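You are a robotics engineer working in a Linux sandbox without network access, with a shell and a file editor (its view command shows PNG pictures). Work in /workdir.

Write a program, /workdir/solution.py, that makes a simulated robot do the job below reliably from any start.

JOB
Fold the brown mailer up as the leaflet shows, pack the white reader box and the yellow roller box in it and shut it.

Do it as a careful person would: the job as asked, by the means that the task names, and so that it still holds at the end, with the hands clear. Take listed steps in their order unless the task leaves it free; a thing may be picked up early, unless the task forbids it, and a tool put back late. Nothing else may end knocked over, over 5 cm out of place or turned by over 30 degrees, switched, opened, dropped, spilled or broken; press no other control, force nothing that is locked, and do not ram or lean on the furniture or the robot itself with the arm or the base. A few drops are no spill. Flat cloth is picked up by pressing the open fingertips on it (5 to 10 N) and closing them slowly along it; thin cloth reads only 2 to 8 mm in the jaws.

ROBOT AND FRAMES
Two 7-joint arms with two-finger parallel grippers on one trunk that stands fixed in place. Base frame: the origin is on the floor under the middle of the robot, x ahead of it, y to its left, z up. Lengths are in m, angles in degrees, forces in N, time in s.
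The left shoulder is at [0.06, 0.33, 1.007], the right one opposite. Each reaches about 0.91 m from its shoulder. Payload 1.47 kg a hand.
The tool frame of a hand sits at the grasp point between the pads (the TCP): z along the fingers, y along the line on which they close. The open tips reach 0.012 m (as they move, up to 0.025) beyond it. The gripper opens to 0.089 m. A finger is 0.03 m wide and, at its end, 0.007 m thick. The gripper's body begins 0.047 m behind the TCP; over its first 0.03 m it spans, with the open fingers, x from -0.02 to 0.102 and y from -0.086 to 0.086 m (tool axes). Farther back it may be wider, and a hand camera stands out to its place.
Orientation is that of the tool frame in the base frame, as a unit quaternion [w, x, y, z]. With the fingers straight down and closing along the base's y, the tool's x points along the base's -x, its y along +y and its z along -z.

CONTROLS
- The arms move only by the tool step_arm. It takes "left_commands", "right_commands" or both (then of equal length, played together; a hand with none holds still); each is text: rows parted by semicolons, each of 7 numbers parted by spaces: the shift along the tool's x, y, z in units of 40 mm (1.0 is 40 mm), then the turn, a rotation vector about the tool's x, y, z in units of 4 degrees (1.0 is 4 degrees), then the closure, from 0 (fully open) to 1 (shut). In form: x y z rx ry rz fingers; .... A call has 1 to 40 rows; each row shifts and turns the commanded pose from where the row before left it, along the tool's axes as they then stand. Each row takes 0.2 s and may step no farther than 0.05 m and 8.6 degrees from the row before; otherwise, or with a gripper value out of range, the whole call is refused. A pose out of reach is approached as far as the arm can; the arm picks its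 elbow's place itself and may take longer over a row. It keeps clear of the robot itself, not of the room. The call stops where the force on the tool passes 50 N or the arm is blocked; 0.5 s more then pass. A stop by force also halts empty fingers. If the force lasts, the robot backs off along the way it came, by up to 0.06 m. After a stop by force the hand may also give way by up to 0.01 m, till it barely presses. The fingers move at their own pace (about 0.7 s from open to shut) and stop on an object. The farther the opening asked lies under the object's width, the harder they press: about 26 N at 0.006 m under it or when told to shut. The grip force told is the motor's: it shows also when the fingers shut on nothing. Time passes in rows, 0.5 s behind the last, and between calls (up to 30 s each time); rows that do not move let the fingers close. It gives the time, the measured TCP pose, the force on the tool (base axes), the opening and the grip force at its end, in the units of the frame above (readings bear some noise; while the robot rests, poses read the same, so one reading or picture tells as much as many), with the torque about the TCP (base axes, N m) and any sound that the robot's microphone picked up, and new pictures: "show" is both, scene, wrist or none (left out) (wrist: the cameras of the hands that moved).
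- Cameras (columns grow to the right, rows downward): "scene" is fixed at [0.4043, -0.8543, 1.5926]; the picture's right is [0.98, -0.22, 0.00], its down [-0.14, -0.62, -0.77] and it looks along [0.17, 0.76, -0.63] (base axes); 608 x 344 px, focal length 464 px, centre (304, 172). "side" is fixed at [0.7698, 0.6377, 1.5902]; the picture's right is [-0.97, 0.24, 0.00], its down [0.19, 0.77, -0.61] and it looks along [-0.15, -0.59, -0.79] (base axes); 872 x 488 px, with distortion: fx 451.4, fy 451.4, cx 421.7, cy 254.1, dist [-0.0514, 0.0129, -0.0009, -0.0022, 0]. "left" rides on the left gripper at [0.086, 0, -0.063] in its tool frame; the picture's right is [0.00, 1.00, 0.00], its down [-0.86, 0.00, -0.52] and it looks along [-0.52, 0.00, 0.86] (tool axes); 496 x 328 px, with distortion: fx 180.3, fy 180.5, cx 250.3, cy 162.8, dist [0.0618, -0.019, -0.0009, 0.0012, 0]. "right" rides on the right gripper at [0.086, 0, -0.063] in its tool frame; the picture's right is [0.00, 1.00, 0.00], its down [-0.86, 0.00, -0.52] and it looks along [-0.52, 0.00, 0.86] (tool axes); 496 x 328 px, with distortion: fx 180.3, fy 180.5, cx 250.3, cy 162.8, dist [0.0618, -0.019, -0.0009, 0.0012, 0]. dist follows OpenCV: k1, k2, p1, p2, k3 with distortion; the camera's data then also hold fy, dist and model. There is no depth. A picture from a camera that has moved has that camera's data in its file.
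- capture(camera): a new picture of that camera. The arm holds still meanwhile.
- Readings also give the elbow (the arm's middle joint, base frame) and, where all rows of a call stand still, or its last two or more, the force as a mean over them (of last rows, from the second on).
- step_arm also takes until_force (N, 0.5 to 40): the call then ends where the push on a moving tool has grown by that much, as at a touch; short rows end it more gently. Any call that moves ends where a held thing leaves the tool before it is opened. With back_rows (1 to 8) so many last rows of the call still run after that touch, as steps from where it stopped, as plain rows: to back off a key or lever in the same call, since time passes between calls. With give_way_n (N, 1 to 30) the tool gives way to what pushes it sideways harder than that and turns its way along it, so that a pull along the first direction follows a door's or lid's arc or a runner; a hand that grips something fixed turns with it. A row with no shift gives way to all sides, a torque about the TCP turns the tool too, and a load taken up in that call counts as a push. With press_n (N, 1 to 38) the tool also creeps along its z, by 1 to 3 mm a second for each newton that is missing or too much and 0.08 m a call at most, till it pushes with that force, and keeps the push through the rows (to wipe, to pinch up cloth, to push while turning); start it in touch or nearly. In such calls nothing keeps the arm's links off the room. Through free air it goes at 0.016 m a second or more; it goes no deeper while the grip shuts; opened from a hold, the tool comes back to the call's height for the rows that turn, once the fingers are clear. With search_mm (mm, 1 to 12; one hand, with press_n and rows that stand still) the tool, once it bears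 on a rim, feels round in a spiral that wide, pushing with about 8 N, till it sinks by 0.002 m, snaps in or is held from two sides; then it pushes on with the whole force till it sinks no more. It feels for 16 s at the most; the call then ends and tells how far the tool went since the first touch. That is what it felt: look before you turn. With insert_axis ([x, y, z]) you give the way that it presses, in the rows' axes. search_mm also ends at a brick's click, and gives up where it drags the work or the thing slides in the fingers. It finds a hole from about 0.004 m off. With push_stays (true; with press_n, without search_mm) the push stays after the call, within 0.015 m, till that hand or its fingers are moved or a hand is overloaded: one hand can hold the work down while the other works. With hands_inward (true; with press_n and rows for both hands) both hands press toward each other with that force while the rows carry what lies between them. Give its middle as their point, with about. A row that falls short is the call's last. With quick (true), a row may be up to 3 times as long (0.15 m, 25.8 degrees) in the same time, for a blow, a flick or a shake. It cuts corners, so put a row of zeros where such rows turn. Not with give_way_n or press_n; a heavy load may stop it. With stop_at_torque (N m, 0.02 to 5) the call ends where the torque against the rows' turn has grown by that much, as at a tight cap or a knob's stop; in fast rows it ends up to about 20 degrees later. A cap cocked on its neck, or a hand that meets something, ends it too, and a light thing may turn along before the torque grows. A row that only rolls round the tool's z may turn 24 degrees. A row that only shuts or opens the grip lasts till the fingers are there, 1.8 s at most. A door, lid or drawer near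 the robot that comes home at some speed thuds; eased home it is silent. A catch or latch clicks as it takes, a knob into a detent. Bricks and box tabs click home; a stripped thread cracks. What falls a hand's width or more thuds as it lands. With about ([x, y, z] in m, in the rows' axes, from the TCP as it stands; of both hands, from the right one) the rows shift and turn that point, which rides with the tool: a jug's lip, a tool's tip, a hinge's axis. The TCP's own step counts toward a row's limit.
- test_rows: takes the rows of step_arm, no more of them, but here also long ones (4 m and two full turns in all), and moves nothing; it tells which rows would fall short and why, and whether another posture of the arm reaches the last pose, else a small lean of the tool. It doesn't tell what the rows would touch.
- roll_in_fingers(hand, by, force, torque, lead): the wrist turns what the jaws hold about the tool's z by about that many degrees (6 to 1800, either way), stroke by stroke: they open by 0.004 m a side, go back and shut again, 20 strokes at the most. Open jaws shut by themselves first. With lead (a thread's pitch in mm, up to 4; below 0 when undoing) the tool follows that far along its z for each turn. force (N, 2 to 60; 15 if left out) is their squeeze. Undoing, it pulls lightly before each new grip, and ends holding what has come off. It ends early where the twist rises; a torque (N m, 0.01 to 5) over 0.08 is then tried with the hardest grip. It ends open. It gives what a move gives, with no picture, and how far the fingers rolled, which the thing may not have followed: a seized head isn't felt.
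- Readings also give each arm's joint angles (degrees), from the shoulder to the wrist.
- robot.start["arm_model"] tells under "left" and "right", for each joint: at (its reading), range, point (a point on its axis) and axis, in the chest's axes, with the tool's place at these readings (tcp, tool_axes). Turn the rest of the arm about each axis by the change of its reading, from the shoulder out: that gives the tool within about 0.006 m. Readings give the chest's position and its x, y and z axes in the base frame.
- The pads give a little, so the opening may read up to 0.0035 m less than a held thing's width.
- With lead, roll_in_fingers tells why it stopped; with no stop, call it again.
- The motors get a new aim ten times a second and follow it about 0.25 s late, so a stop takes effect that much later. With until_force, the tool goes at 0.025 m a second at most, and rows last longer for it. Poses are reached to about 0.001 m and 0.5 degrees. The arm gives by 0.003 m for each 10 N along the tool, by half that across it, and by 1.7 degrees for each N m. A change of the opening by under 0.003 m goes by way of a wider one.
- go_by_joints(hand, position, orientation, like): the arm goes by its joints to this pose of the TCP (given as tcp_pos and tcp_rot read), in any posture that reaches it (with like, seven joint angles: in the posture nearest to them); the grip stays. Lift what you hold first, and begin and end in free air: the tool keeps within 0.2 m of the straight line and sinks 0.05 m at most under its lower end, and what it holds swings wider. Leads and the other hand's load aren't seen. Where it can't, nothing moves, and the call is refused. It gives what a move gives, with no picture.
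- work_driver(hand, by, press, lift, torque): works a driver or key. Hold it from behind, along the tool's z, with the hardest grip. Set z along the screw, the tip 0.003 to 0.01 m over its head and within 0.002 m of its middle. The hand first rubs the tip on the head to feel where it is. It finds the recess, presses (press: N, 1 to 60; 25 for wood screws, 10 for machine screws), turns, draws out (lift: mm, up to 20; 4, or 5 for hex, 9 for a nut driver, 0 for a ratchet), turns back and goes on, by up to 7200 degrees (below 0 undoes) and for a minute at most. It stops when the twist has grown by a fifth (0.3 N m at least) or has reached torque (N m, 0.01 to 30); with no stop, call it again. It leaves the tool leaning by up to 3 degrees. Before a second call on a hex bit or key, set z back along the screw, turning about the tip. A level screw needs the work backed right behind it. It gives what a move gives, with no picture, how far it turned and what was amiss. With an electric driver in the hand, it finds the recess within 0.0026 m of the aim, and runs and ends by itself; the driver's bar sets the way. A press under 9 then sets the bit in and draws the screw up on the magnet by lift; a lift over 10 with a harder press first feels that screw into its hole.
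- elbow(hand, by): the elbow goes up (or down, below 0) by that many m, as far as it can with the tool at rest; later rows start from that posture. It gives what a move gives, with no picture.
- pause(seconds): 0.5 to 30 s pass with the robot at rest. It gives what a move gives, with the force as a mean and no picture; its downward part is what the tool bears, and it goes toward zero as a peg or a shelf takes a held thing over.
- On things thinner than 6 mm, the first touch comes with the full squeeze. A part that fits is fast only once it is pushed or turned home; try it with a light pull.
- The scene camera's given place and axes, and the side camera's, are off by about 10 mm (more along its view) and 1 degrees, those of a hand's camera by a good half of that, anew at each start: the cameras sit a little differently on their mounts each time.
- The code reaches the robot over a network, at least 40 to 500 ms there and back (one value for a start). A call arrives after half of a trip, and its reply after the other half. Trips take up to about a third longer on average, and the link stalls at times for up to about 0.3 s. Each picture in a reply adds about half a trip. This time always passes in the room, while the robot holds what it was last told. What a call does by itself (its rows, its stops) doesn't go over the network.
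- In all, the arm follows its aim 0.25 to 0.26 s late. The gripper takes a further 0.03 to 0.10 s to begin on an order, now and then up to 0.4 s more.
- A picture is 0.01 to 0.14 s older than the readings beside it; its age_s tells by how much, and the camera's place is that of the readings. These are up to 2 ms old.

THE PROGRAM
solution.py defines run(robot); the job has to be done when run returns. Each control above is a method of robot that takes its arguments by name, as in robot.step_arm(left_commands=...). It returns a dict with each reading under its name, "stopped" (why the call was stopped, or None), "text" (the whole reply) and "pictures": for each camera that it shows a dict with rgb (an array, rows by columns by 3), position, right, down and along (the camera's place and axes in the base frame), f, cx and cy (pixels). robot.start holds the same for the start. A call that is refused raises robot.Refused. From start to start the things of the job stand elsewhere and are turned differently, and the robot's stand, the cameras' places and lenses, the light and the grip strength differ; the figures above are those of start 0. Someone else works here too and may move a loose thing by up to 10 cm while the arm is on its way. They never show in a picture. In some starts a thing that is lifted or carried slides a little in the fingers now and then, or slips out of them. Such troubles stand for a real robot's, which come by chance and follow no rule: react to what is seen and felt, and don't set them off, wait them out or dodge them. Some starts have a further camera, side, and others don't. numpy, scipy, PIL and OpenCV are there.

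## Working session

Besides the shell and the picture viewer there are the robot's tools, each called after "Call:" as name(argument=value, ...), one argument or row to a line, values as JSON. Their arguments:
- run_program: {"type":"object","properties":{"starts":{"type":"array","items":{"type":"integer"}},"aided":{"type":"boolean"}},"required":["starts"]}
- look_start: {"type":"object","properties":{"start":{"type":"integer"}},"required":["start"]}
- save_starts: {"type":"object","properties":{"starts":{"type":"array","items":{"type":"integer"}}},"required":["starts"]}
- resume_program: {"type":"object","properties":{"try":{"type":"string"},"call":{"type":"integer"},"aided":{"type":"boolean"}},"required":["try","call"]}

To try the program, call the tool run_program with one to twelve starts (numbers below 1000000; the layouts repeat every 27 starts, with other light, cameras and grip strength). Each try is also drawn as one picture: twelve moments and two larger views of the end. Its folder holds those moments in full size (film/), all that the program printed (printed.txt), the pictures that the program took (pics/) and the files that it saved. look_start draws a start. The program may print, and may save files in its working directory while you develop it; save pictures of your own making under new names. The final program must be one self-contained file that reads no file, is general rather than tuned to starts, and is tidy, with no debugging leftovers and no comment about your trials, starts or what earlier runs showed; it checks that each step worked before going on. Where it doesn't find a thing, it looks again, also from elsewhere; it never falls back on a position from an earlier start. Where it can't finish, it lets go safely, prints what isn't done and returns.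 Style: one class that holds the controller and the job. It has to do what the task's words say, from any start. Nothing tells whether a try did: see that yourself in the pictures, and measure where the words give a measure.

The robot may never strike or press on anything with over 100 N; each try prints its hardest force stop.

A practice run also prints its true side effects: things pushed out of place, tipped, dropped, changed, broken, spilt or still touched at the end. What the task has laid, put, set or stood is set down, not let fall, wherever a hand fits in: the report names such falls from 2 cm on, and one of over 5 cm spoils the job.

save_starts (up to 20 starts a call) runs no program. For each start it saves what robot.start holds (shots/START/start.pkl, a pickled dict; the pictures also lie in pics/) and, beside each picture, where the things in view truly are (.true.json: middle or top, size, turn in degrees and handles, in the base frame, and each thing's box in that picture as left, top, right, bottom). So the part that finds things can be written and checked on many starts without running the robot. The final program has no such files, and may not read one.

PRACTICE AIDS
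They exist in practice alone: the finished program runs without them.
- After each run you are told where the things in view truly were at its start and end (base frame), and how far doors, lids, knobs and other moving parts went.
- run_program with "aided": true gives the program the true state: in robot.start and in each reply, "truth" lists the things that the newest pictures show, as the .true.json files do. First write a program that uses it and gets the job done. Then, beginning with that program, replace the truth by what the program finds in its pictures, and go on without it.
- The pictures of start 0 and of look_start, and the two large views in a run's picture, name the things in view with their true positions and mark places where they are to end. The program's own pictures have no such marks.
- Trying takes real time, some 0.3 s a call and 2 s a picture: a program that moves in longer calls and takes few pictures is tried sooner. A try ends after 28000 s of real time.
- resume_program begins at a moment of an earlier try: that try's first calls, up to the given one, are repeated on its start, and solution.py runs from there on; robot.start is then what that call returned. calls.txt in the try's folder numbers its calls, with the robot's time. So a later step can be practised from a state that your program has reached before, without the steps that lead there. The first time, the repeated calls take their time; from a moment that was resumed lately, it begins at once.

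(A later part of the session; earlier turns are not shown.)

Call:
run_program(
  starts=[1998,2002,2005,2008,2010,2013,2014,2024,2003,2018],
  aided=false,
)

```text
start 1998: the program ran to its end; ended at 617 s after 349 calls; force stops 0; side effects: none; picture: runs/068_start1998/film.png
truly, at the start (base frame, m): brown mailer middle [0.553, 0.097, 0.742], turned -75.0 degrees; white reader box middle [0.653, -0.307, 0.749], turned 39.0 degrees; brown mailer inside top [0.557, 0.098, 0.743], turned -75.0 degrees; yellow roller box middle [0.806, 0.377, 0.749], turned -85.0 degrees; green display box middle [0.471, -0.212, 0.749], turned -115.0 degrees; brown mailer right front ear middle [0.5, -0.04, 0.742], turned to -0.0 degrees (shut 90.0, open 0.0); brown mailer left inner wall middle [0.503, 0.287, 0.742], turned to -0.0 degrees (shut 90.0, open 0.0); brown mailer left wall top middle [0.511, 0.255, 0.742], turned to -0.0 degrees (shut 90.0, open 0.0); red keypad box middle [0.518, 0.384, 0.749], turned -108.0 degrees; brown mailer left outer wall middle [0.52, 0.222, 0.742], turned to 0.0 degrees (shut 90.0, open 0.0); brown mailer right inner wall middle [0.603, -0.092, 0.742], turned to -0.0 degrees (shut 90.0, open 0.0); brown mailer left front ear middle [0.439, 0.192, 0.742], turned to -0.0 degrees (shut 90.0, open 0.0); brown mailer right wall top middle [0.594, -0.06, 0.742], turned to -0.0 degrees (shut 90.0, open 0.0); brown mailer right outer wall middle [0.586, -0.027, 0.742], turned to 0.0 degrees (shut 90.0, open 0.0); blue battery middle [0.655, -0.137, 0.749], turned -87.0 degrees; brown mailer left back ear middle [0.605, 0.235, 0.742], turned to -0.0 degrees (shut 90.0, open 0.0)
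truly, at the end (base frame, m): brown mailer middle [0.458, 0.087, 0.741], turned -95.0 degrees; white reader box middle [0.456, 0.06, 0.752], turned -5.0 degrees; brown mailer inside top [0.461, 0.087, 0.743], turned -95.0 degrees; yellow roller box middle [0.463, 0.111, 0.752], turned 176.0 degrees; brown mailer right wall top middle [0.449, -0.008, 0.803], turned to 88.9 degrees (shut 90.0, open 0.0); brown mailer left wall top middle [0.466, 0.182, 0.802], turned to 92.3 degrees (shut 90.0, open 0.0); brown mailer right outer wall middle [0.448, -0.011, 0.772], turned to 89.5 degrees (shut 90.0, open 0.0); brown mailer right lid wing middle [0.45, 0.0, 0.778], turned to 89.0 degrees (shut 90.0, open 0.0); brown mailer right inner wall middle [0.449, -0.004, 0.773], turned to 90.5 degrees (shut 90.0, open 0.0); brown mailer right front ear middle [0.417, -0.005, 0.771], turned to 89.5 degrees (shut 90.0, open 0.0); brown mailer left front ear middle [0.435, 0.185, 0.771], turned to 89.5 degrees (shut 90.0, open 0.0); brown mailer left outer wall middle [0.467, 0.185, 0.772], turned to 89.6 degrees (shut 90.0, open 0.0); brown mailer left lid wing middle [0.466, 0.174, 0.778], turned to 89.0 degrees (shut 90.0, open 0.0); brown mailer left inner wall middle [0.466, 0.178, 0.772], turned to 87.0 degrees (shut 90.0, open 0.0); brown mailer left back ear middle [0.497, 0.179, 0.77], turned to 89.5 degrees (shut 90.0, open 0.0); green display box middle [0.471, -0.212, 0.749], turned -115.0 degrees
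truly, parts that move: brown mailer right front ear turns from 90 (shut) to 0 (open) degrees: -0 at the start, -12.1 to 148.3 on the way, 89.5 at the end; brown mailer left inner wall turns from 90 (shut) to 0 (open) degrees: -0 at the start, -0 to 109.8 on the way, 87 at the end; brown mailer left wall top turns from 90 (shut) to 0 (open) degrees: -0 at the start, -0.1 to 99 on the way, 92.3 at the end; brown mailer left outer wall turns from 90 (shut) to 0 (open) degrees: 0 at the start, 0 to 90.5 on the way, 89.6 at the end; brown mailer right inner wall turns from 90 (shut) to 0 (open) degrees: -0 at the start, -0 to 109.4 on the way, 90.5 at the end; brown mailer left front ear turns from 90 (shut) to 0 (open) degrees: -0 at the start, -12.1 to 150.1 on the way, 89.5 at the end; brown mailer right wall top turns from 90 (shut) to 0 (open) degrees: -0 at the start, -0 to 99.1 on the way, 88.9 at the end; brown mailer right outer wall turns from 90 (shut) to 0 (open) degrees: 0 at the start, 0 to 90.6 on the way, 89.5 at the end
The mailer is folded, packed and shut.

start 2002: the program ran to its end; ended at 603 s after 335 calls; force stops 0; side effects: none; picture: runs/068_start2002/film.png
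truly, at the start (base frame, m): brown mailer middle [0.514, 0.111, 0.741], turned -93.0 degrees; white reader box middle [0.703, -0.194, 0.749], turned 62.0 degrees; brown mailer inside top [0.518, 0.11, 0.743], turned -93.0 degrees; yellow roller box middle [0.736, 0.317, 0.749], turned 137.0 degrees; brown mailer right inner wall middle [0.504, -0.085, 0.741], turned to 0.0 degrees (shut 90.0, open 0.0); green display box middle [0.405, -0.256, 0.749], turned -71.0 degrees; brown mailer right wall top middle [0.505, -0.052, 0.741], turned to 0.0 degrees (shut 90.0, open 0.0); brown mailer right front ear middle [0.422, -0.005, 0.741], turned to -0.0 degrees (shut 90.0, open 0.0); blue battery middle [0.538, -0.269, 0.749], turned -64.0 degrees; brown mailer right outer wall middle [0.507, -0.018, 0.741], turned to -0.0 degrees (shut 90.0, open 0.0); cover sheet middle [0.56, 0.67, 0.776], turned 0.0 degrees; brown mailer right back ear middle [0.593, -0.014, 0.741], turned to 0.0 degrees (shut 90.0, open 0.0); sheet rest middle [0.56, 0.67, 0.757], turned 0.0 degrees; brown mailer front wall middle [0.427, 0.115, 0.741], turned to 0.0 degrees (shut 90.0, open 0.0); red keypad box middle [0.503, 0.412, 0.749], turned -91.0 degrees; brown mailer right lid wing middle [0.681, -0.008, 0.741], turned to 0.0 degrees (shut 90.0, open 0.0)
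truly, at the end (base frame, m): brown mailer middle [0.483, 0.077, 0.741], turned -91.0 degrees; white reader box middle [0.486, 0.051, 0.752], turned 0.0 degrees; brown mailer inside top [0.487, 0.077, 0.743], turned -91.0 degrees; yellow roller box middle [0.489, 0.105, 0.752], turned 180.0 degrees; brown mailer right wall top middle [0.481, -0.018, 0.803], turned to 82.5 degrees (shut 90.0, open 0.0); brown mailer left wall top middle [0.485, 0.173, 0.803], turned to 82.2 degrees (shut 90.0, open 0.0); brown mailer right outer wall middle [0.481, -0.021, 0.772], turned to 89.6 degrees (shut 90.0, open 0.0); brown mailer right lid wing middle [0.482, -0.01, 0.778], turned to 89.0 degrees (shut 90.0, open 0.0); brown mailer right front ear middle [0.449, -0.017, 0.771], turned to 89.5 degrees (shut 90.0, open 0.0); brown mailer right inner wall middle [0.481, -0.014, 0.773], turned to 96.8 degrees (shut 90.0, open 0.0); brown mailer left outer wall middle [0.485, 0.176, 0.772], turned to 89.6 degrees (shut 90.0, open 0.0); brown mailer left front ear middle [0.453, 0.173, 0.771], turned to 89.5 degrees (shut 90.0, open 0.0); brown mailer left lid wing middle [0.485, 0.165, 0.778], turned to 89.0 degrees (shut 90.0, open 0.0); brown mailer left inner wall middle [0.485, 0.169, 0.773], turned to 97.1 degrees (shut 90.0, open 0.0); brown mailer left back ear middle [0.516, 0.172, 0.77], turned to 89.5 degrees (shut 90.0, open 0.0); green display box middle [0.405, -0.256, 0.749], turned -71.0 degrees
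truly, parts that move: brown mailer right inner wall turns from 90 (shut) to 0 (open) degrees: 0 at the start, 0 to 109.4 on the way, 96.8 at the end; brown mailer right wall top turns from 90 (shut) to 0 (open) degrees: 0 at the start, 0 to 98.8 on the way, 82.5 at the end; brown mailer right front ear turns from 90 (shut) to 0 (open) degrees: -0 at the start, -13.6 to 145.6 on the way, 89.5 at the end; brown mailer right outer wall turns from 90 (shut) to 0 (open) degrees: -0 at the start, -0 to 90.7 on the way, 89.6 at the end; brown mailer right back ear turns from 90 (shut) to 0 (open) degrees: 0 at the start, -4.4 to 148.9 on the way, 89.5 at the end; brown mailer front wall turns from 90 (shut) to 0 (open) degrees: 0 at the start, 0 to 142.5 on the way, 88.8 at the end; brown mailer right lid wing turns from 90 (shut) to 0 (open) degrees: 0 at the start, -16.4 to 157.4 on the way, 89 at the end; brown mailer left front ear turns from 90 (shut) to 0 (open) degrees: -0 at the start, -13.6 to 147.8 on the way, 89.5 at the end
The mailer is folded, packed and shut.

start 2005: the program ran to its end; ended at 620 s after 332 calls; force stops 0; side effects: none; picture: runs/068_start2005/film.png
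truly, at the start (base frame, m): brown mailer middle [0.493, -0.002, 0.741], turned -129.0 degrees; white reader box middle [0.644, -0.285, 0.749], turned 55.0 degrees; brown mailer inside top [0.496, -0.005, 0.743], turned -129.0 degrees; yellow roller box middle [0.726, 0.296, 0.749], turned 117.0 degrees; cover sheet middle [0.56, 0.57, 0.776], turned 0.0 degrees; sheet rest middle [0.56, 0.57, 0.757], turned 0.0 degrees; short divider middle [0.43, 0.87, 0.756], turned -90.0 degrees; short divider middle [0.46, 0.87, 0.756], turned -90.0 degrees; short divider middle [0.4, 0.87, 0.756], turned -90.0 degrees; divider rack middle [0.445, 0.87, 0.746], turned -90.0 degrees; green display box middle [0.488, -0.354, 0.749], turned -81.0 degrees; blue battery middle [0.584, -0.369, 0.749], turned -113.0 degrees
truly, at the end (base frame, m): brown mailer middle [0.496, -0.011, 0.741], turned -90.0 degrees; white reader box middle [0.496, -0.039, 0.752], turned 0.0 degrees; yellow roller box middle [0.497, 0.017, 0.752], turned 180.0 degrees; brown mailer right wall top middle [0.496, -0.106, 0.803], turned to 82.4 degrees (shut 90.0, open 0.0); brown mailer left wall top middle [0.496, 0.084, 0.803], turned to 81.2 degrees (shut 90.0, open 0.0); brown mailer right outer wall middle [0.496, -0.109, 0.772], turned to 89.6 degrees (shut 90.0, open 0.0); brown mailer right lid wing middle [0.496, -0.098, 0.778], turned to 89.0 degrees (shut 90.0, open 0.0); brown mailer right inner wall middle [0.496, -0.102, 0.773], turned to 96.9 degrees (shut 90.0, open 0.0); brown mailer left outer wall middle [0.496, 0.088, 0.772], turned to 89.6 degrees (shut 90.0, open 0.0); brown mailer left front ear middle [0.463, 0.084, 0.772], turned to 89.5 degrees (shut 90.0, open 0.0); brown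 mailer left lid wing middle [0.497, 0.077, 0.778], turned to 89.0 degrees (shut 90.0, open 0.0); brown mailer left inner wall middle [0.496, 0.081, 0.774], turned to 98.0 degrees (shut 90.0, open 0.0); red keypad box middle [0.397, 0.209, 0.749], turned -91.0 degrees; brown mailer left back ear middle [0.527, 0.084, 0.77], turned to 89.5 degrees (shut 90.0, open 0.0); brown mailer lid middle [0.496, -0.011, 0.8], turned to 91.1 degrees (shut 90.0, open 0.0); green display box middle [0.488, -0.354, 0.749], turned -81.0 degrees
truly, parts that move: brown mailer right back ear turns from 90 (shut) to 0 (open) degrees: 0 at the start, -4.1 to 149.6 on the way, 89.5 at the end; brown mailer right outer wall turns from 90 (shut) to 0 (open) degrees: -0 at the start, -0 to 90.7 on the way, 89.6 at the end; brown mailer right wall top turns from 90 (shut) to 0 (open) degrees: 0 at the start, 0 to 99.1 on the way, 82.4 at the end; brown mailer right lid wing turns from 90 (shut) to 0 (open) degrees: 0 at the start, -15.8 to 156.7 on the way, 89 at the end; brown mailer right inner wall turns from 90 (shut) to 0 (open) degrees: 0 at the start, 0 to 109.1 on the way, 96.9 at the end; brown mailer back wall turns from 90 (shut) to 0 (open) degrees: -0 at the start, -0 to 139 on the way, 91.3 at the end; brown mailer left front ear turns from 90 (shut) to 0 (open) degrees: -0 at the start, -15.9 to 145 on the way, 89.5 at the end; brown mailer front wall turns from 90 (shut) to 0 (open) degrees: 0 at the start, 0 to 143.5 on the way, 87.4 at the end
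The mailer is folded, packed and shut.

start 2008: the program ran to its end; ended at 660 s after 316 calls; force stops 0; side effects: none; picture: runs/068_start2008/film.png
truly, at the start (base frame, m): brown mailer middle [0.458, 0.056, 0.741], turned -94.0 degrees; white reader box middle [0.737, -0.111, 0.749], turned 122.0 degrees; brown mailer inside top [0.462, 0.056, 0.743], turned -94.0 degrees; yellow roller box middle [0.664, 0.29, 0.749], turned 0.0 degrees; brown mailer left front ear middle [0.38, 0.181, 0.741], turned to -0.0 degrees (shut 90.0, open 0.0); brown mailer left inner wall middle [0.47, 0.252, 0.741], turned to 0.0 degrees (shut 90.0, open 0.0); brown mailer left wall top middle [0.468, 0.219, 0.741], turned to 0.0 degrees (shut 90.0, open 0.0); brown mailer left outer wall middle [0.466, 0.185, 0.741], turned to -0.0 degrees (shut 90.0, open 0.0); red keypad box middle [0.453, 0.406, 0.749], turned -113.0 degrees; brown mailer left back ear middle [0.551, 0.17, 0.741], turned to 0.0 degrees (shut 90.0, open 0.0); brown mailer front wall middle [0.372, 0.061, 0.741], turned to 0.0 degrees (shut 90.0, open 0.0); brown mailer back wall middle [0.545, 0.051, 0.741], turned to -0.0 degrees (shut 90.0, open 0.0); brown mailer left lid wing middle [0.638, 0.155, 0.741], turned to 0.0 degrees (shut 90.0, open 0.0); spare printer module middle [0.657, 0.376, 0.756], turned -72.0 degrees
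truly, at the end (base frame, m): brown mailer middle [0.457, 0.054, 0.741], turned -92.0 degrees; white reader box middle [0.459, 0.022, 0.752], turned 178.0 degrees; brown mailer inside top [0.461, 0.053, 0.743], turned -92.0 degrees; yellow roller box middle [0.463, 0.076, 0.752], turned 178.0 degrees; brown mailer right wall top middle [0.454, -0.042, 0.803], turned to 82.8 degrees (shut 90.0, open 0.0); brown mailer left wall top middle [0.461, 0.149, 0.803], turned to 81.8 degrees (shut 90.0, open 0.0); brown mailer right outer wall middle [0.454, -0.045, 0.772], turned to 89.6 degrees (shut 90.0, open 0.0); brown mailer right lid wing middle [0.455, -0.034, 0.778], turned to 89.0 degrees (shut 90.0, open 0.0); brown mailer right front ear middle [0.422, -0.04, 0.771], turned to 89.5 degrees (shut 90.0, open 0.0); brown mailer right inner wall middle [0.454, -0.038, 0.773], turned to 96.5 degrees (shut 90.0, open 0.0); brown mailer left outer wall middle [0.461, 0.152, 0.772], turned to 89.6 degrees (shut 90.0, open 0.0); brown mailer left front ear middle [0.429, 0.15, 0.771], turned to 89.5 degrees (shut 90.0, open 0.0); brown mailer left lid wing middle [0.461, 0.141, 0.778], turned to 89.0 degrees (shut 90.0, open 0.0); brown mailer left inner wall middle [0.461, 0.145, 0.773], turned to 97.5 degrees (shut 90.0, open 0.0); brown mailer right back ear middle [0.485, -0.043, 0.77], turned to 89.5 degrees (shut 90.0, open 0.0); brown mailer left back ear middle [0.492, 0.148, 0.77], turned to 89.5 degrees (shut 90.0, open 0.0)
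truly, parts that move: brown mailer left front ear turns from 90 (shut) to 0 (open) degrees: -0 at the start, -13.8 to 147.6 on the way, 89.5 at the end; brown mailer left inner wall turns from 90 (shut) to 0 (open) degrees: 0 at the start, 0 to 109.5 on the way, 97.5 at the end; brown mailer left wall top turns from 90 (shut) to 0 (open) degrees: 0 at the start, -0.2 to 99 on the way, 81.8 at the end; brown mailer left outer wall turns from 90 (shut) to 0 (open) degrees: -0 at the start, -0 to 90.9 on the way, 89.6 at the end; brown mailer left back ear turns from 90 (shut) to 0 (open) degrees: 0 at the start, -4.8 to 149.8 on the way, 89.5 at the end; brown mailer front wall turns from 90 (shut) to 0 (open) degrees: 0 at the start, 0 to 142.4 on the way, 89.1 at the end; brown mailer back wall turns from 90 (shut) to 0 (open) degrees: -0 at the start, -0 to 139.5 on the way, 91.2 at the end; brown mailer left lid wing turns from 90 (shut) to 0 (open) degrees: 0 at the start, 0 to 156.9 on the way, 89 at the end
The mailer is folded, packed and shut.

start 2010: the program ran to its end; ended at 579 s after 329 calls; force stops 0; side effects: none; picture: runs/068_start2010/film.png
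truly, at the start (base frame, m): brown mailer middle [0.496, 0.009, 0.741], turned -115.0 degrees; white reader box middle [0.755, -0.285, 0.749], turned -19.0 degrees; brown mailer inside top [0.5, 0.007, 0.743], turned -115.0 degrees; yellow roller box middle [0.657, 0.246, 0.749], turned -92.0 degrees; blue battery middle [0.617, -0.255, 0.749], turned -96.0 degrees; green display box middle [0.492, -0.255, 0.749], turned -110.0 degrees; cover sheet middle [0.56, 0.62, 0.776], turned 0.0 degrees; brown mailer right lid wing middle [0.608, -0.163, 0.741], turned to 0.0 degrees (shut 90.0, open 0.0); brown mailer right back ear middle [0.524, -0.136, 0.741], turned to 0.0 degrees (shut 90.0, open 0.0); sheet rest middle [0.56, 0.62, 0.757], turned 0.0 degrees; brown mailer right inner wall middle [0.415, -0.169, 0.741], turned to 0.0 degrees (shut 90.0, open 0.0); brown mailer right wall top middle [0.428, -0.139, 0.741], turned to 0.0 degrees (shut 90.0, open 0.0); brown mailer lid middle [0.653, -0.063, 0.741], turned to -0.0 degrees (shut 90.0, open 0.0); brown mailer right outer wall middle [0.442, -0.108, 0.741], turned to -0.0 degrees (shut 90.0, open 0.0); brown mailer tuck flap middle [0.727, -0.097, 0.741], turned to -0.0 degrees (shut 90.0, open 0.0); brown mailer back wall middle [0.575, -0.027, 0.741], turned to -0.0 degrees (shut 90.0, open 0.0)
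truly, at the end (base frame, m): brown mailer middle [0.485, 0.039, 0.741], turned -92.0 degrees; white reader box middle [0.485, 0.01, 0.752], turned -2.0 degrees; brown mailer inside top [0.489, 0.039, 0.743], turned -92.0 degrees; yellow roller box middle [0.489, 0.064, 0.752], turned 178.0 degrees; brown mailer right wall top middle [0.482, -0.056, 0.803], turned to 82.0 degrees (shut 90.0, open 0.0); brown mailer left wall top middle [0.488, 0.134, 0.803], turned to 82.5 degrees (shut 90.0, open 0.0); brown mailer right outer wall middle [0.482, -0.059, 0.772], turned to 89.6 degrees (shut 90.0, open 0.0); brown mailer right lid wing middle [0.483, -0.048, 0.778], turned to 89.0 degrees (shut 90.0, open 0.0); brown mailer right inner wall middle [0.482, -0.052, 0.773], turned to 97.2 degrees (shut 90.0, open 0.0); brown mailer left front ear middle [0.456, 0.135, 0.771], turned to 89.5 degrees (shut 90.0, open 0.0); brown mailer left outer wall middle [0.488, 0.138, 0.772], turned to 89.6 degrees (shut 90.0, open 0.0); brown mailer left lid wing middle [0.488, 0.127, 0.778], turned to 89.0 degrees (shut 90.0, open 0.0); brown mailer left inner wall middle [0.488, 0.131, 0.773], turned to 96.8 degrees (shut 90.0, open 0.0); brown mailer right back ear middle [0.513, -0.057, 0.77], turned to 89.5 degrees (shut 90.0, open 0.0); red keypad box middle [0.401, 0.274, 0.749], turned -94.0 degrees; brown mailer left back ear middle [0.519, 0.133, 0.77], turned to 89.5 degrees (shut 90.0, open 0.0)
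truly, parts that move: brown mailer right lid wing turns from 90 (shut) to 0 (open) degrees: 0 at the start, -15.3 to 158.4 on the way, 89 at the end; brown mailer right back ear turns from 90 (shut) to 0 (open) degrees: 0 at the start, -4 to 145.2 on the way, 89.5 at the end; brown mailer right inner wall turns from 90 (shut) to 0 (open) degrees: 0 at the start, 0 to 109.7 on the way, 97.2 at the end; brown mailer right wall top turns from 90 (shut) to 0 (open) degrees: 0 at the start, 0 to 99 on the way, 82 at the end; brown mailer lid turns from 90 (shut) to 0 (open) degrees: -0 at the start, -5.4 to 90.9 on the way, 90.9 at the end; brown mailer right outer wall turns from 90 (shut) to 0 (open) degrees: -0 at the start, -0 to 91.3 on the way, 89.6 at the end; brown mailer tuck flap turns from 90 (shut) to 0 (open) degrees: -0 at the start, -2.1 to 108.6 on the way, 88.7 at the end; brown mailer back wall turns from 90 (shut) to 0 (open) degrees: -0 at the start, -0.1 to 139.1 on the way, 91.2 at the end
The mailer is folded, packed and shut.

start 2013: the program ran to its end; ended at 690 s after 347 calls; force stops 1, the hardest at 50 N; side effects: none; picture: runs/068_start2013/film.png
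truly, at the start (base frame, m): brown mailer middle [0.482, 0.138, 0.741], turned -88.0 degrees; white reader box middle [0.618, -0.132, 0.749], turned -2.0 degrees; brown mailer inside top [0.486, 0.138, 0.743], turned -88.0 degrees; yellow roller box middle [0.704, 0.342, 0.749], turned -111.0 degrees; spare printer module middle [0.486, 0.434, 0.756], turned -91.0 degrees; brown mailer left inner wall middle [0.473, 0.334, 0.741], turned to 0.0 degrees (shut 90.0, open 0.0); red keypad box middle [0.375, 0.412, 0.749], turned -101.0 degrees; brown mailer left wall top middle [0.475, 0.301, 0.741], turned to 0.0 degrees (shut 90.0, open 0.0); brown mailer left outer wall middle [0.476, 0.267, 0.741], turned to -0.0 degrees (shut 90.0, open 0.0); brown mailer left back ear middle [0.562, 0.262, 0.741], turned to 0.0 degrees (shut 90.0, open 0.0); brown mailer left front ear middle [0.391, 0.254, 0.741], turned to -0.0 degrees (shut 90.0, open 0.0); brown mailer left lid wing middle [0.65, 0.255, 0.741], turned to 0.0 degrees (shut 90.0, open 0.0); cover sheet middle [0.51, 0.72, 0.776], turned 0.0 degrees; sheet rest middle [0.51, 0.72, 0.757], turned 0.0 degrees; brown mailer back wall middle [0.569, 0.142, 0.741], turned to -0.0 degrees (shut 90.0, open 0.0)
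truly, at the end (base frame, m): brown mailer middle [0.431, 0.076, 0.741], turned -91.0 degrees; white reader box middle [0.431, 0.047, 0.752], turned 0.0 degrees; brown mailer inside top [0.435, 0.076, 0.743], turned -91.0 degrees; yellow roller box middle [0.435, 0.101, 0.752], turned 180.0 degrees; brown mailer right wall top middle [0.43, -0.019, 0.803], turned to 82.7 degrees (shut 90.0, open 0.0); brown mailer left wall top middle [0.432, 0.172, 0.803], turned to 82.5 degrees (shut 90.0, open 0.0); brown mailer right outer wall middle [0.43, -0.022, 0.772], turned to 89.6 degrees (shut 90.0, open 0.0); brown mailer right lid wing middle [0.431, -0.011, 0.778], turned to 89.0 degrees (shut 90.0, open 0.0); brown mailer right front ear middle [0.398, -0.018, 0.771], turned to 89.5 degrees (shut 90.0, open 0.0); brown mailer right inner wall middle [0.43, -0.015, 0.773], turned to 96.6 degrees (shut 90.0, open 0.0); brown mailer left outer wall middle [0.432, 0.175, 0.772], turned to 89.6 degrees (shut 90.0, open 0.0); brown mailer left front ear middle [0.4, 0.172, 0.771], turned to 89.5 degrees (shut 90.0, open 0.0); brown mailer left lid wing middle [0.432, 0.164, 0.778], turned to 89.0 degrees (shut 90.0, open 0.0); brown mailer left inner wall middle [0.432, 0.168, 0.773], turned to 96.8 degrees (shut 90.0, open 0.0); brown mailer right back ear middle [0.461, -0.019, 0.77], turned to 89.5 degrees (shut 90.0, open 0.0); brown mailer left back ear middle [0.463, 0.171, 0.77], turned to 89.5 degrees (shut 90.0, open 0.0)
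truly, parts that move: brown mailer left inner wall turns from 90 (shut) to 0 (open) degrees: 0 at the start, -0.1 to 109.1 on the way, 96.8 at the end; brown mailer left wall top turns from 90 (shut) to 0 (open) degrees: 0 at the start, -0.1 to 99.1 on the way, 82.5 at the end; brown mailer left outer wall turns from 90 (shut) to 0 (open) degrees: -0 at the start, -0.2 to 90.4 on the way, 89.6 at the end; brown mailer left back ear turns from 90 (shut) to 0 (open) degrees: 0 at the start, -4.5 to 147.4 on the way, 89.5 at the end; brown mailer left front ear turns from 90 (shut) to 0 (open) degrees: -0 at the start, -13.9 to 146 on the way, 89.5 at the end; brown mailer left lid wing turns from 90 (shut) to 0 (open) degrees: 0 at the start, 0 to 156.8 on the way, 89 at the end; brown mailer back wall turns from 90 (shut) to 0 (open) degrees: -0 at the start, -0.1 to 139.2 on the way, 91.2 at the end; brown mailer right inner wall turns from 90 (shut) to 0 (open) degrees: 0 at the start, 0 to 109 on the way, 96.6 at the end
Trying to fold in the left ears: the arm was stopped: stopped in row 2 (left hand): the force on the tool passed its limit at 50 N (the readings are from after the stop); the commanded pose is now the measured one
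The mailer is folded, packed and shut.

start 2014: the program ran to its end; ended at 621 s after 335 calls; force stops 0; side effects: none; picture: runs/068_start2014/film.png
truly, at the start (base frame, m): brown mailer middle [0.45, -0.04, 0.741], turned -103.0 degrees; white reader box middle [0.631, -0.291, 0.749], turned 25.0 degrees; brown mailer inside top [0.454, -0.041, 0.743], turned -103.0 degrees; yellow roller box middle [0.653, 0.212, 0.749], turned -100.0 degrees; green display box middle [0.471, -0.347, 0.749], turned -57.0 degrees; brown mailer right inner wall middle [0.408, -0.232, 0.741], turned to 0.0 degrees (shut 90.0, open 0.0); brown mailer right wall top middle [0.415, -0.199, 0.741], turned to 0.0 degrees (shut 90.0, open 0.0); brown mailer right back ear middle [0.508, -0.176, 0.741], turned to 0.0 degrees (shut 90.0, open 0.0); brown mailer right outer wall middle [0.422, -0.166, 0.741], turned to -0.0 degrees (shut 90.0, open 0.0); brown mailer right lid wing middle [0.596, -0.184, 0.741], turned to 0.0 degrees (shut 90.0, open 0.0); brown mailer right front ear middle [0.341, -0.139, 0.741], turned to -0.0 degrees (shut 90.0, open 0.0); blue battery middle [0.669, -0.214, 0.749], turned -91.0 degrees; brown mailer back wall middle [0.535, -0.059, 0.741], turned to -0.0 degrees (shut 90.0, open 0.0); brown mailer left wall top middle [0.486, 0.119, 0.741], turned to 0.0 degrees (shut 90.0, open 0.0); brown mailer left inner wall middle [0.493, 0.151, 0.741], turned to 0.0 degrees (shut 90.0, open 0.0); brown mailer left outer wall middle [0.478, 0.086, 0.741], turned to -0.0 degrees (shut 90.0, open 0.0)
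truly, at the end (base frame, m): brown mailer middle [0.452, -0.033, 0.741], turned -92.0 degrees; white reader box middle [0.452, -0.061, 0.752], turned -2.0 degrees; brown mailer inside top [0.456, -0.033, 0.743], turned -92.0 degrees; yellow roller box middle [0.458, -0.007, 0.752], turned 178.0 degrees; brown mailer right wall top middle [0.448, -0.128, 0.803], turned to 83.9 degrees (shut 90.0, open 0.0); brown mailer left wall top middle [0.455, 0.062, 0.803], turned to 81.9 degrees (shut 90.0, open 0.0); brown mailer right outer wall middle [0.448, -0.131, 0.772], turned to 89.6 degrees (shut 90.0, open 0.0); brown mailer right lid wing middle [0.449, -0.12, 0.778], turned to 89.0 degrees (shut 90.0, open 0.0); brown mailer right front ear middle [0.416, -0.127, 0.771], turned to 89.5 degrees (shut 90.0, open 0.0); brown mailer right inner wall middle [0.448, -0.124, 0.773], turned to 95.3 degrees (shut 90.0, open 0.0); brown mailer left outer wall middle [0.455, 0.066, 0.772], turned to 89.6 degrees (shut 90.0, open 0.0); brown mailer left front ear middle [0.423, 0.063, 0.771], turned to 89.5 degrees (shut 90.0, open 0.0); brown mailer left lid wing middle [0.455, 0.054, 0.778], turned to 89.0 degrees (shut 90.0, open 0.0); brown mailer left inner wall middle [0.455, 0.058, 0.773], turned to 97.4 degrees (shut 90.0, open 0.0); brown mailer right back ear middle [0.479, -0.129, 0.77], turned to 89.5 degrees (shut 90.0, open 0.0); brown mailer left back ear middle [0.486, 0.061, 0.77], turned to 89.5 degrees (shut 90.0, open 0.0)
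truly, parts that move: brown mailer right inner wall turns from 90 (shut) to 0 (open) degrees: 0 at the start, 0 to 109.7 on the way, 95.3 at the end; brown mailer right wall top turns from 90 (shut) to 0 (open) degrees: 0 at the start, 0 to 99.1 on the way, 83.9 at the end; brown mailer right back ear turns from 90 (shut) to 0 (open) degrees: 0 at the start, -4.9 to 147 on the way, 89.5 at the end; brown mailer right outer wall turns from 90 (shut) to 0 (open) degrees: -0 at the start, -0 to 90.7 on the way, 89.6 at the end; brown mailer right lid wing turns from 90 (shut) to 0 (open) degrees: 0 at the start, -16 to 157.1 on the way, 89 at the end; brown mailer right front ear turns from 90 (shut) to 0 (open) degrees: -0 at the start, -22.5 to 146.9 on the way, 89.5 at the end; brown mailer back wall turns from 90 (shut) to 0 (open) degrees: -0 at the start, -0.1 to 139.7 on the way, 91.2 at the end; brown mailer left wall top turns from 90 (shut) to 0 (open) degrees: 0 at the start, -0.2 to 99.2 on the way, 81.9 at the end
The mailer is folded, packed and shut.

start 2024: the program ran to its end; ended at 214 s after 106 calls; force stops 1, the hardest at 50 N; side effects: none; picture: runs/068_start2024/film.png
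truly, at the start (base frame, m): brown mailer middle [0.578, 0.096, 0.741], turned -93.0 degrees; white reader box middle [0.743, -0.184, 0.749], turned 39.0 degrees; brown mailer inside top [0.582, 0.095, 0.743], turned -93.0 degrees; yellow roller box middle [0.777, 0.443, 0.749], turned 89.0 degrees; cover sheet middle [0.66, 0.72, 0.776], turned 0.0 degrees
truly, at the end (base frame, m): brown mailer middle [0.516, 0.103, 0.75], turned -94.0 degrees; white reader box middle [0.743, -0.184, 0.749], turned 39.0 degrees; brown mailer inside top [0.52, 0.103, 0.751], turned -94.0 degrees; yellow roller box middle [0.777, 0.443, 0.749], turned 89.0 degrees; brown mailer left front ear middle [0.462, 0.227, 0.787], turned to -2.7 degrees (shut 90.0, open 0.0); brown mailer right front ear middle [0.447, -0.012, 0.787], turned to -2.7 degrees (shut 90.0, open 0.0); brown mailer left inner wall middle [0.529, 0.299, 0.752], turned to -0.0 degrees (shut 90.0, open 0.0); brown mailer left wall top middle [0.527, 0.266, 0.751], turned to 0.0 degrees (shut 90.0, open 0.0); brown mailer right inner wall middle [0.504, -0.092, 0.751], turned to -0.0 degrees (shut 90.0, open 0.0); brown mailer left outer wall middle [0.524, 0.232, 0.751], turned to 0.9 degrees (shut 90.0, open 0.0); brown mailer right wall top middle [0.506, -0.059, 0.751], turned to -0.0 degrees (shut 90.0, open 0.0); brown mailer right outer wall middle [0.508, -0.025, 0.75], turned to 0.4 degrees (shut 90.0, open 0.0); brown mailer front wall middle [0.456, 0.107, 0.788], turned to 72.3 degrees (shut 90.0, open 0.0); brown mailer left back ear middle [0.609, 0.218, 0.742], turned to 0.3 degrees (shut 90.0, open 0.0); brown mailer right back ear middle [0.594, -0.022, 0.742], turned to 0.1 degrees (shut 90.0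, open 0.0); red keypad box middle [0.579, 0.433, 0.749], turned -65.0 degrees
truly, parts that move: brown mailer right inner wall turns from 90 (shut) to 0 (open) degrees: 0 at the start, 0 to 0 on the way, -0 at the end; brown mailer right wall top turns from 90 (shut) to 0 (open) degrees: 0 at the start, 0 to 0 on the way, -0 at the end; brown mailer right front ear turns from 90 (shut) to 0 (open) degrees: -0 at the start, -12.4 to -0 on the way, -2.7 at the end; brown mailer right outer wall turns from 90 (shut) to 0 (open) degrees: -0 at the start, -0 to 0.8 on the way, 0.4 at the end; brown mailer right back ear turns from 90 (shut) to 0 (open) degrees: 0 at the start, 0 to 0.1 on the way, 0.1 at the end; brown mailer front wall turns from 90 (shut) to 0 (open) degrees: 0 at the start, -0.8 to 141.7 on the way, 72.3 at the end; brown mailer right lid wing turns from 90 (shut) to 0 (open) degrees: 0 at the start, 0 to 0.3 on the way, 0.3 at the end; brown mailer left front ear turns from 90 (shut) to 0 (open) degrees: -0 at the start, -12.4 to 0.2 on the way, -2.7 at the end
Trying to start the back crease: the arm was stopped: stopped in row 7 (right hand): the force on the tool passed its limit at 50 N (the readings are from after the stop); the commanded pose is now the measured one
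Trying to start the back crease: the back wall stands at only 8 degrees
Trying to start the back crease: the right hand does not hold the front wall
Not done: start the back crease, fold up the back wall, fold in the right ears, fold in the left ears, raise the left side flap, raise the right side flap, stand the walls upright, roll in the right wall, roll in the left wall, pack the white reader box, pack the yellow roller box, fold the tuck flap, fold the right wing, fold the left wing, shut the lid

start 2003: the program ran to its end; ended at 695 s after 343 calls; force stops 0; side effects: none; picture: runs/068_start2003/film.png
truly, at the start (base frame, m): brown mailer middle [0.505, 0.07, 0.742], turned 132.0 degrees; white reader box middle [0.675, -0.211, 0.749], turned -83.0 degrees; brown mailer inside top [0.502, 0.068, 0.743], turned 132.0 degrees; yellow roller box middle [0.659, 0.252, 0.749], turned 127.0 degrees; brown mailer left lid wing middle [0.448, -0.127, 0.742], turned to -0.0 degrees (shut 90.0, open 0.0); green display box middle [0.48, -0.214, 0.749], turned -115.0 degrees; brown mailer left back ear middle [0.52, -0.076, 0.742], turned to -0.0 degrees (shut 90.0, open 0.0); brown mailer lid middle [0.376, -0.044, 0.742], turned to 0.0 degrees (shut 90.0, open 0.0); brown mailer tuck flap middle [0.315, -0.099, 0.741], turned to 0.0 degrees (shut 90.0, open 0.0); brown mailer back wall middle [0.439, 0.012, 0.742], turned to -0.0 degrees (shut 90.0, open 0.0); blue battery middle [0.485, -0.307, 0.749], turned -76.0 degrees; brown mailer left outer wall middle [0.59, -0.026, 0.742], turned to -0.0 degrees (shut 90.0, open 0.0); brown mailer left wall top middle [0.613, -0.052, 0.742], turned to -0.0 degrees (shut 90.0, open 0.0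); brown mailer right wall top middle [0.396, 0.192, 0.742], turned to -0.0 degrees (shut 90.0, open 0.0); brown mailer right inner wall middle [0.374, 0.217, 0.742], turned to -0.0 degrees (shut 90.0, open 0.0); brown mailer right outer wall middle [0.419, 0.167, 0.742], turned to -0.0 degrees (shut 90.0, open 0.0)
truly, at the end (base frame, m): brown mailer middle [0.46, 0.083, 0.741], turned -102.0 degrees; white reader box middle [0.457, 0.054, 0.752], turned -12.0 degrees; brown mailer inside top [0.464, 0.083, 0.743], turned -102.0 degrees; yellow roller box middle [0.469, 0.107, 0.752], turned 169.0 degrees; brown mailer right wall top middle [0.441, -0.01, 0.803], turned to 82.5 degrees (shut 90.0, open 0.0); brown mailer left wall top middle [0.479, 0.177, 0.803], turned to 82.8 degrees (shut 90.0, open 0.0); brown mailer right outer wall middle [0.44, -0.013, 0.772], turned to 89.6 degrees (shut 90.0, open 0.0); brown mailer right lid wing middle [0.443, -0.002, 0.778], turned to 89.0 degrees (shut 90.0, open 0.0); brown mailer right inner wall middle [0.442, -0.006, 0.773], turned to 96.8 degrees (shut 90.0, open 0.0); brown mailer left front ear middle [0.448, 0.183, 0.771], turned to 89.5 degrees (shut 90.0, open 0.0); brown mailer right back ear middle [0.471, -0.016, 0.77], turned to 89.5 degrees (shut 90.0, open 0.0); brown mailer right front ear middle [0.41, -0.003, 0.771], turned to 89.5 degrees (shut 90.0, open 0.0); red keypad box middle [0.398, 0.325, 0.749], turned -108.0 degrees; brown mailer left outer wall middle [0.48, 0.18, 0.772], turned to 89.6 degrees (shut 90.0, open 0.0); brown mailer left lid wing middle [0.478, 0.169, 0.778], turned to 89.0 degrees (shut 90.0, open 0.0); brown mailer left inner wall middle [0.478, 0.173, 0.773], turned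 to 96.5 degrees (shut 90.0, open 0.0)
truly, parts that move: brown mailer left lid wing turns from 90 (shut) to 0 (open) degrees: -0 at the start, -0 to 156.4 on the way, 89 at the end; brown mailer left back ear turns from 90 (shut) to 0 (open) degrees: -0 at the start, -5 to 148.2 on the way, 89.5 at the end; brown mailer lid turns from 90 (shut) to 0 (open) degrees: 0 at the start, -4.9 to 91.2 on the way, 91.1 at the end; brown mailer tuck flap turns from 90 (shut) to 0 (open) degrees: 0 at the start, -1 to 112 on the way, 88.4 at the end; brown mailer back wall turns from 90 (shut) to 0 (open) degrees: -0 at the start, -0 to 139.6 on the way, 91.2 at the end; brown mailer left outer wall turns from 90 (shut) to 0 (open) degrees: -0 at the start, -0.2 to 90.4 on the way, 89.6 at the end; brown mailer left wall top turns from 90 (shut) to 0 (open) degrees: -0 at the start, -0.1 to 98.4 on the way, 82.8 at the end; brown mailer right wall top turns from 90 (shut) to 0 (open) degrees: -0 at the start, -0 to 98.8 on the way, 82.5 at the end
The mailer is folded, packed and shut.

start 2018: the program ran to its end; ended at 614 s after 336 calls; force stops 0; side effects: none; picture: runs/068_start2018/film.png
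truly, at the start (base frame, m): brown mailer middle [0.485, -0.08, 0.742], turned -26.0 degrees; white reader box middle [0.587, -0.321, 0.749], turned 26.0 degrees; brown mailer inside top [0.487, -0.077, 0.743], turned -26.0 degrees; yellow roller box middle [0.63, 0.359, 0.749], turned -174.0 degrees; brown mailer left lid wing middle [0.463, 0.123, 0.742], turned to -0.0 degrees (shut 90.0, open 0.0); brown mailer left back ear middle [0.415, 0.05, 0.742], turned to -0.0 degrees (shut 90.0, open 0.0); spare printer module middle [0.521, 0.285, 0.756], turned -96.0 degrees; red keypad box middle [0.302, 0.241, 0.749], turned -97.0 degrees; brown mailer front wall middle [0.447, -0.158, 0.742], turned to -0.0 degrees (shut 90.0, open 0.0); green display box middle [0.364, -0.255, 0.749], turned -103.0 degrees; brown mailer lid middle [0.561, 0.074, 0.742], turned to -0.0 degrees (shut 90.0, open 0.0); blue battery middle [0.483, -0.271, 0.749], turned -122.0 degrees; brown mailer tuck flap middle [0.597, 0.148, 0.741], turned to 0.0 degrees (shut 90.0, open 0.0); brown mailer left front ear middle [0.34, -0.104, 0.742], turned to -0.0 degrees (shut 90.0, open 0.0); brown mailer back wall middle [0.524, -0.002, 0.742], turned to 0.0 degrees (shut 90.0, open 0.0); brown mailer left wall top middle [0.339, -0.008, 0.742], turned to -0.0 degrees (shut 90.0, open 0.0)
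truly, at the end (base frame, m): brown mailer middle [0.399, 0.014, 0.741], turned -88.0 degrees; white reader box middle [0.401, -0.018, 0.752], turned 2.0 degrees; brown mailer inside top [0.403, 0.014, 0.743], turned -88.0 degrees; yellow roller box middle [0.398, 0.037, 0.752], turned 2.0 degrees; brown mailer right wall top middle [0.402, -0.081, 0.803], turned to 83.4 degrees (shut 90.0, open 0.0); brown mailer left wall top middle [0.395, 0.109, 0.803], turned to 82.8 degrees (shut 90.0, open 0.0); brown mailer right front ear middle [0.37, -0.082, 0.772], turned to 89.5 degrees (shut 90.0, open 0.0); brown mailer right outer wall middle [0.403, -0.084, 0.772], turned to 89.6 degrees (shut 90.0, open 0.0); brown mailer left outer wall middle [0.395, 0.112, 0.772], turned to 89.6 degrees (shut 90.0, open 0.0); brown mailer left lid wing middle [0.396, 0.101, 0.778], turned to 89.0 degrees (shut 90.0, open 0.0); brown mailer right inner wall middle [0.402, -0.077, 0.773], turned to 95.9 degrees (shut 90.0, open 0.0); brown mailer left front ear middle [0.362, 0.108, 0.772], turned to 89.5 degrees (shut 90.0, open 0.0); brown mailer left inner wall middle [0.395, 0.105, 0.773], turned to 96.5 degrees (shut 90.0, open 0.0); green display box middle [0.364, -0.255, 0.749], turned -103.0 degrees; brown mailer left back ear middle [0.426, 0.11, 0.77], turned to 89.5 degrees (shut 90.0, open 0.0); brown mailer right back ear middle [0.433, -0.08, 0.77], turned to 89.5 degrees (shut 90.0, open 0.0)
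truly, parts that move: brown mailer left lid wing turns from 90 (shut) to 0 (open) degrees: -0 at the start, -0.1 to 154.8 on the way, 89 at the end; brown mailer left back ear turns from 90 (shut) to 0 (open) degrees: -0 at the start, -5.3 to 147.9 on the way, 89.5 at the end; brown mailer front wall turns from 90 (shut) to 0 (open) degrees: -0 at the start, -0 to 143.5 on the way, 87.8 at the end; brown mailer lid turns from 90 (shut) to 0 (open) degrees: -0 at the start, -4.8 to 91.2 on the way, 91.1 at the end; brown mailer tuck flap turns from 90 (shut) to 0 (open) degrees: 0 at the start, -3.4 to 116.7 on the way, 88.4 at the end; brown mailer left front ear turns from 90 (shut) to 0 (open) degrees: -0 at the start, -16.6 to 144.7 on the way, 89.5 at the end; brown mailer back wall turns from 90 (shut) to 0 (open) degrees: 0 at the start, 0 to 139.8 on the way, 91.3 at the end; brown mailer left wall top turns from 90 (shut) to 0 (open) degrees: -0 at the start, -0.2 to 99 on the way, 82.8 at the end
The mailer is folded, packed and shut.
```

```bash
cd /workdir && cp solution.py /tmp/solution_068.py && rm -rf /tmp/src_068 && cp -r src /tmp/src_068; ls runs/068_start2024 runs/068_start2024/film; cat runs/068_start2024/calls.txt | cut -c1-200 | sed -n 40,110p
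```

```text
runs/068_start2024:
calls.txt
film
film.png
pics
printed.txt
solution.py

runs/068_start2024/film:
00_0s.png
01_13s.png
02_50s.png
03_72s.png
04_84s.png
05_98s.png
06_114s.png
07_131s.png
08_147s.png
09_179s.png
10_201s.png
11_214s.png
40 91.8 s step_arm
41 94.0 s step_arm
42 98.0 s step_arm
43 99.2 s step_arm
44 100.5 s step_arm
45 100.8 s capture
46 101.3 s capture
47 106.3 s step_arm
48 109.1 s step_arm
49 111.1 s step_arm
50 113.8 s go_by_joints
51 114.1 s capture
52 114.6 s capture
53 116.1 s step_arm
54 118.6 s step_arm
55 121.0 s step_arm
56 122.3 s go_by_joints
57 122.6 s capture
58 123.1 s capture
59 127.3 s step_arm
60 131.1 s step_arm
61 132.7 s step_arm
62 134.5 s step_arm
63 136.8 s step_arm
64 139.2 s step_arm
65 140.3 s step_arm
66 142.8 s step_arm
67 144.4 s step_arm
68 146.2 s step_arm
69 147.3 s go_by_joints
70 148.6 s go_by_joints
71 148.9 s capture
72 149.4 s capture
73 150.8 s step_arm
74 154.0 s step_arm
75 156.4 s step_arm
76 157.7 s go_by_joints
77 158.0 s capture
78 158.5 s capture
79 163.1 s step_arm
80 166.9 s step_arm
81 168.5 s step_arm
82 170.4 s step_arm
83 173.4 s step_arm
84 175.6 s step_arm
85 179.2 s go_by_joints
86 179.5 s capture
87 179.9 s capture
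88 182.4 s step_arm
89 184.2 s step_arm
90 185.9 s step_arm
91 187.7 s step_arm
92 190.5 s go_by_joints
93 191.7 s go_by_joints
94 192.0 s capture
95 192.5 s capture
96 194.0 s step_arm
97 197.2 s step_arm
98 199.6 s step_arm
99 200.8 s go_by_joints
100 201.1 s capture
101 201.5 s capture
102 206.1 s step_arm
103 208.5 s step_arm
104 210.3 s step_arm
105 212.1 s step_arm
106 214.3 s step_arm
```

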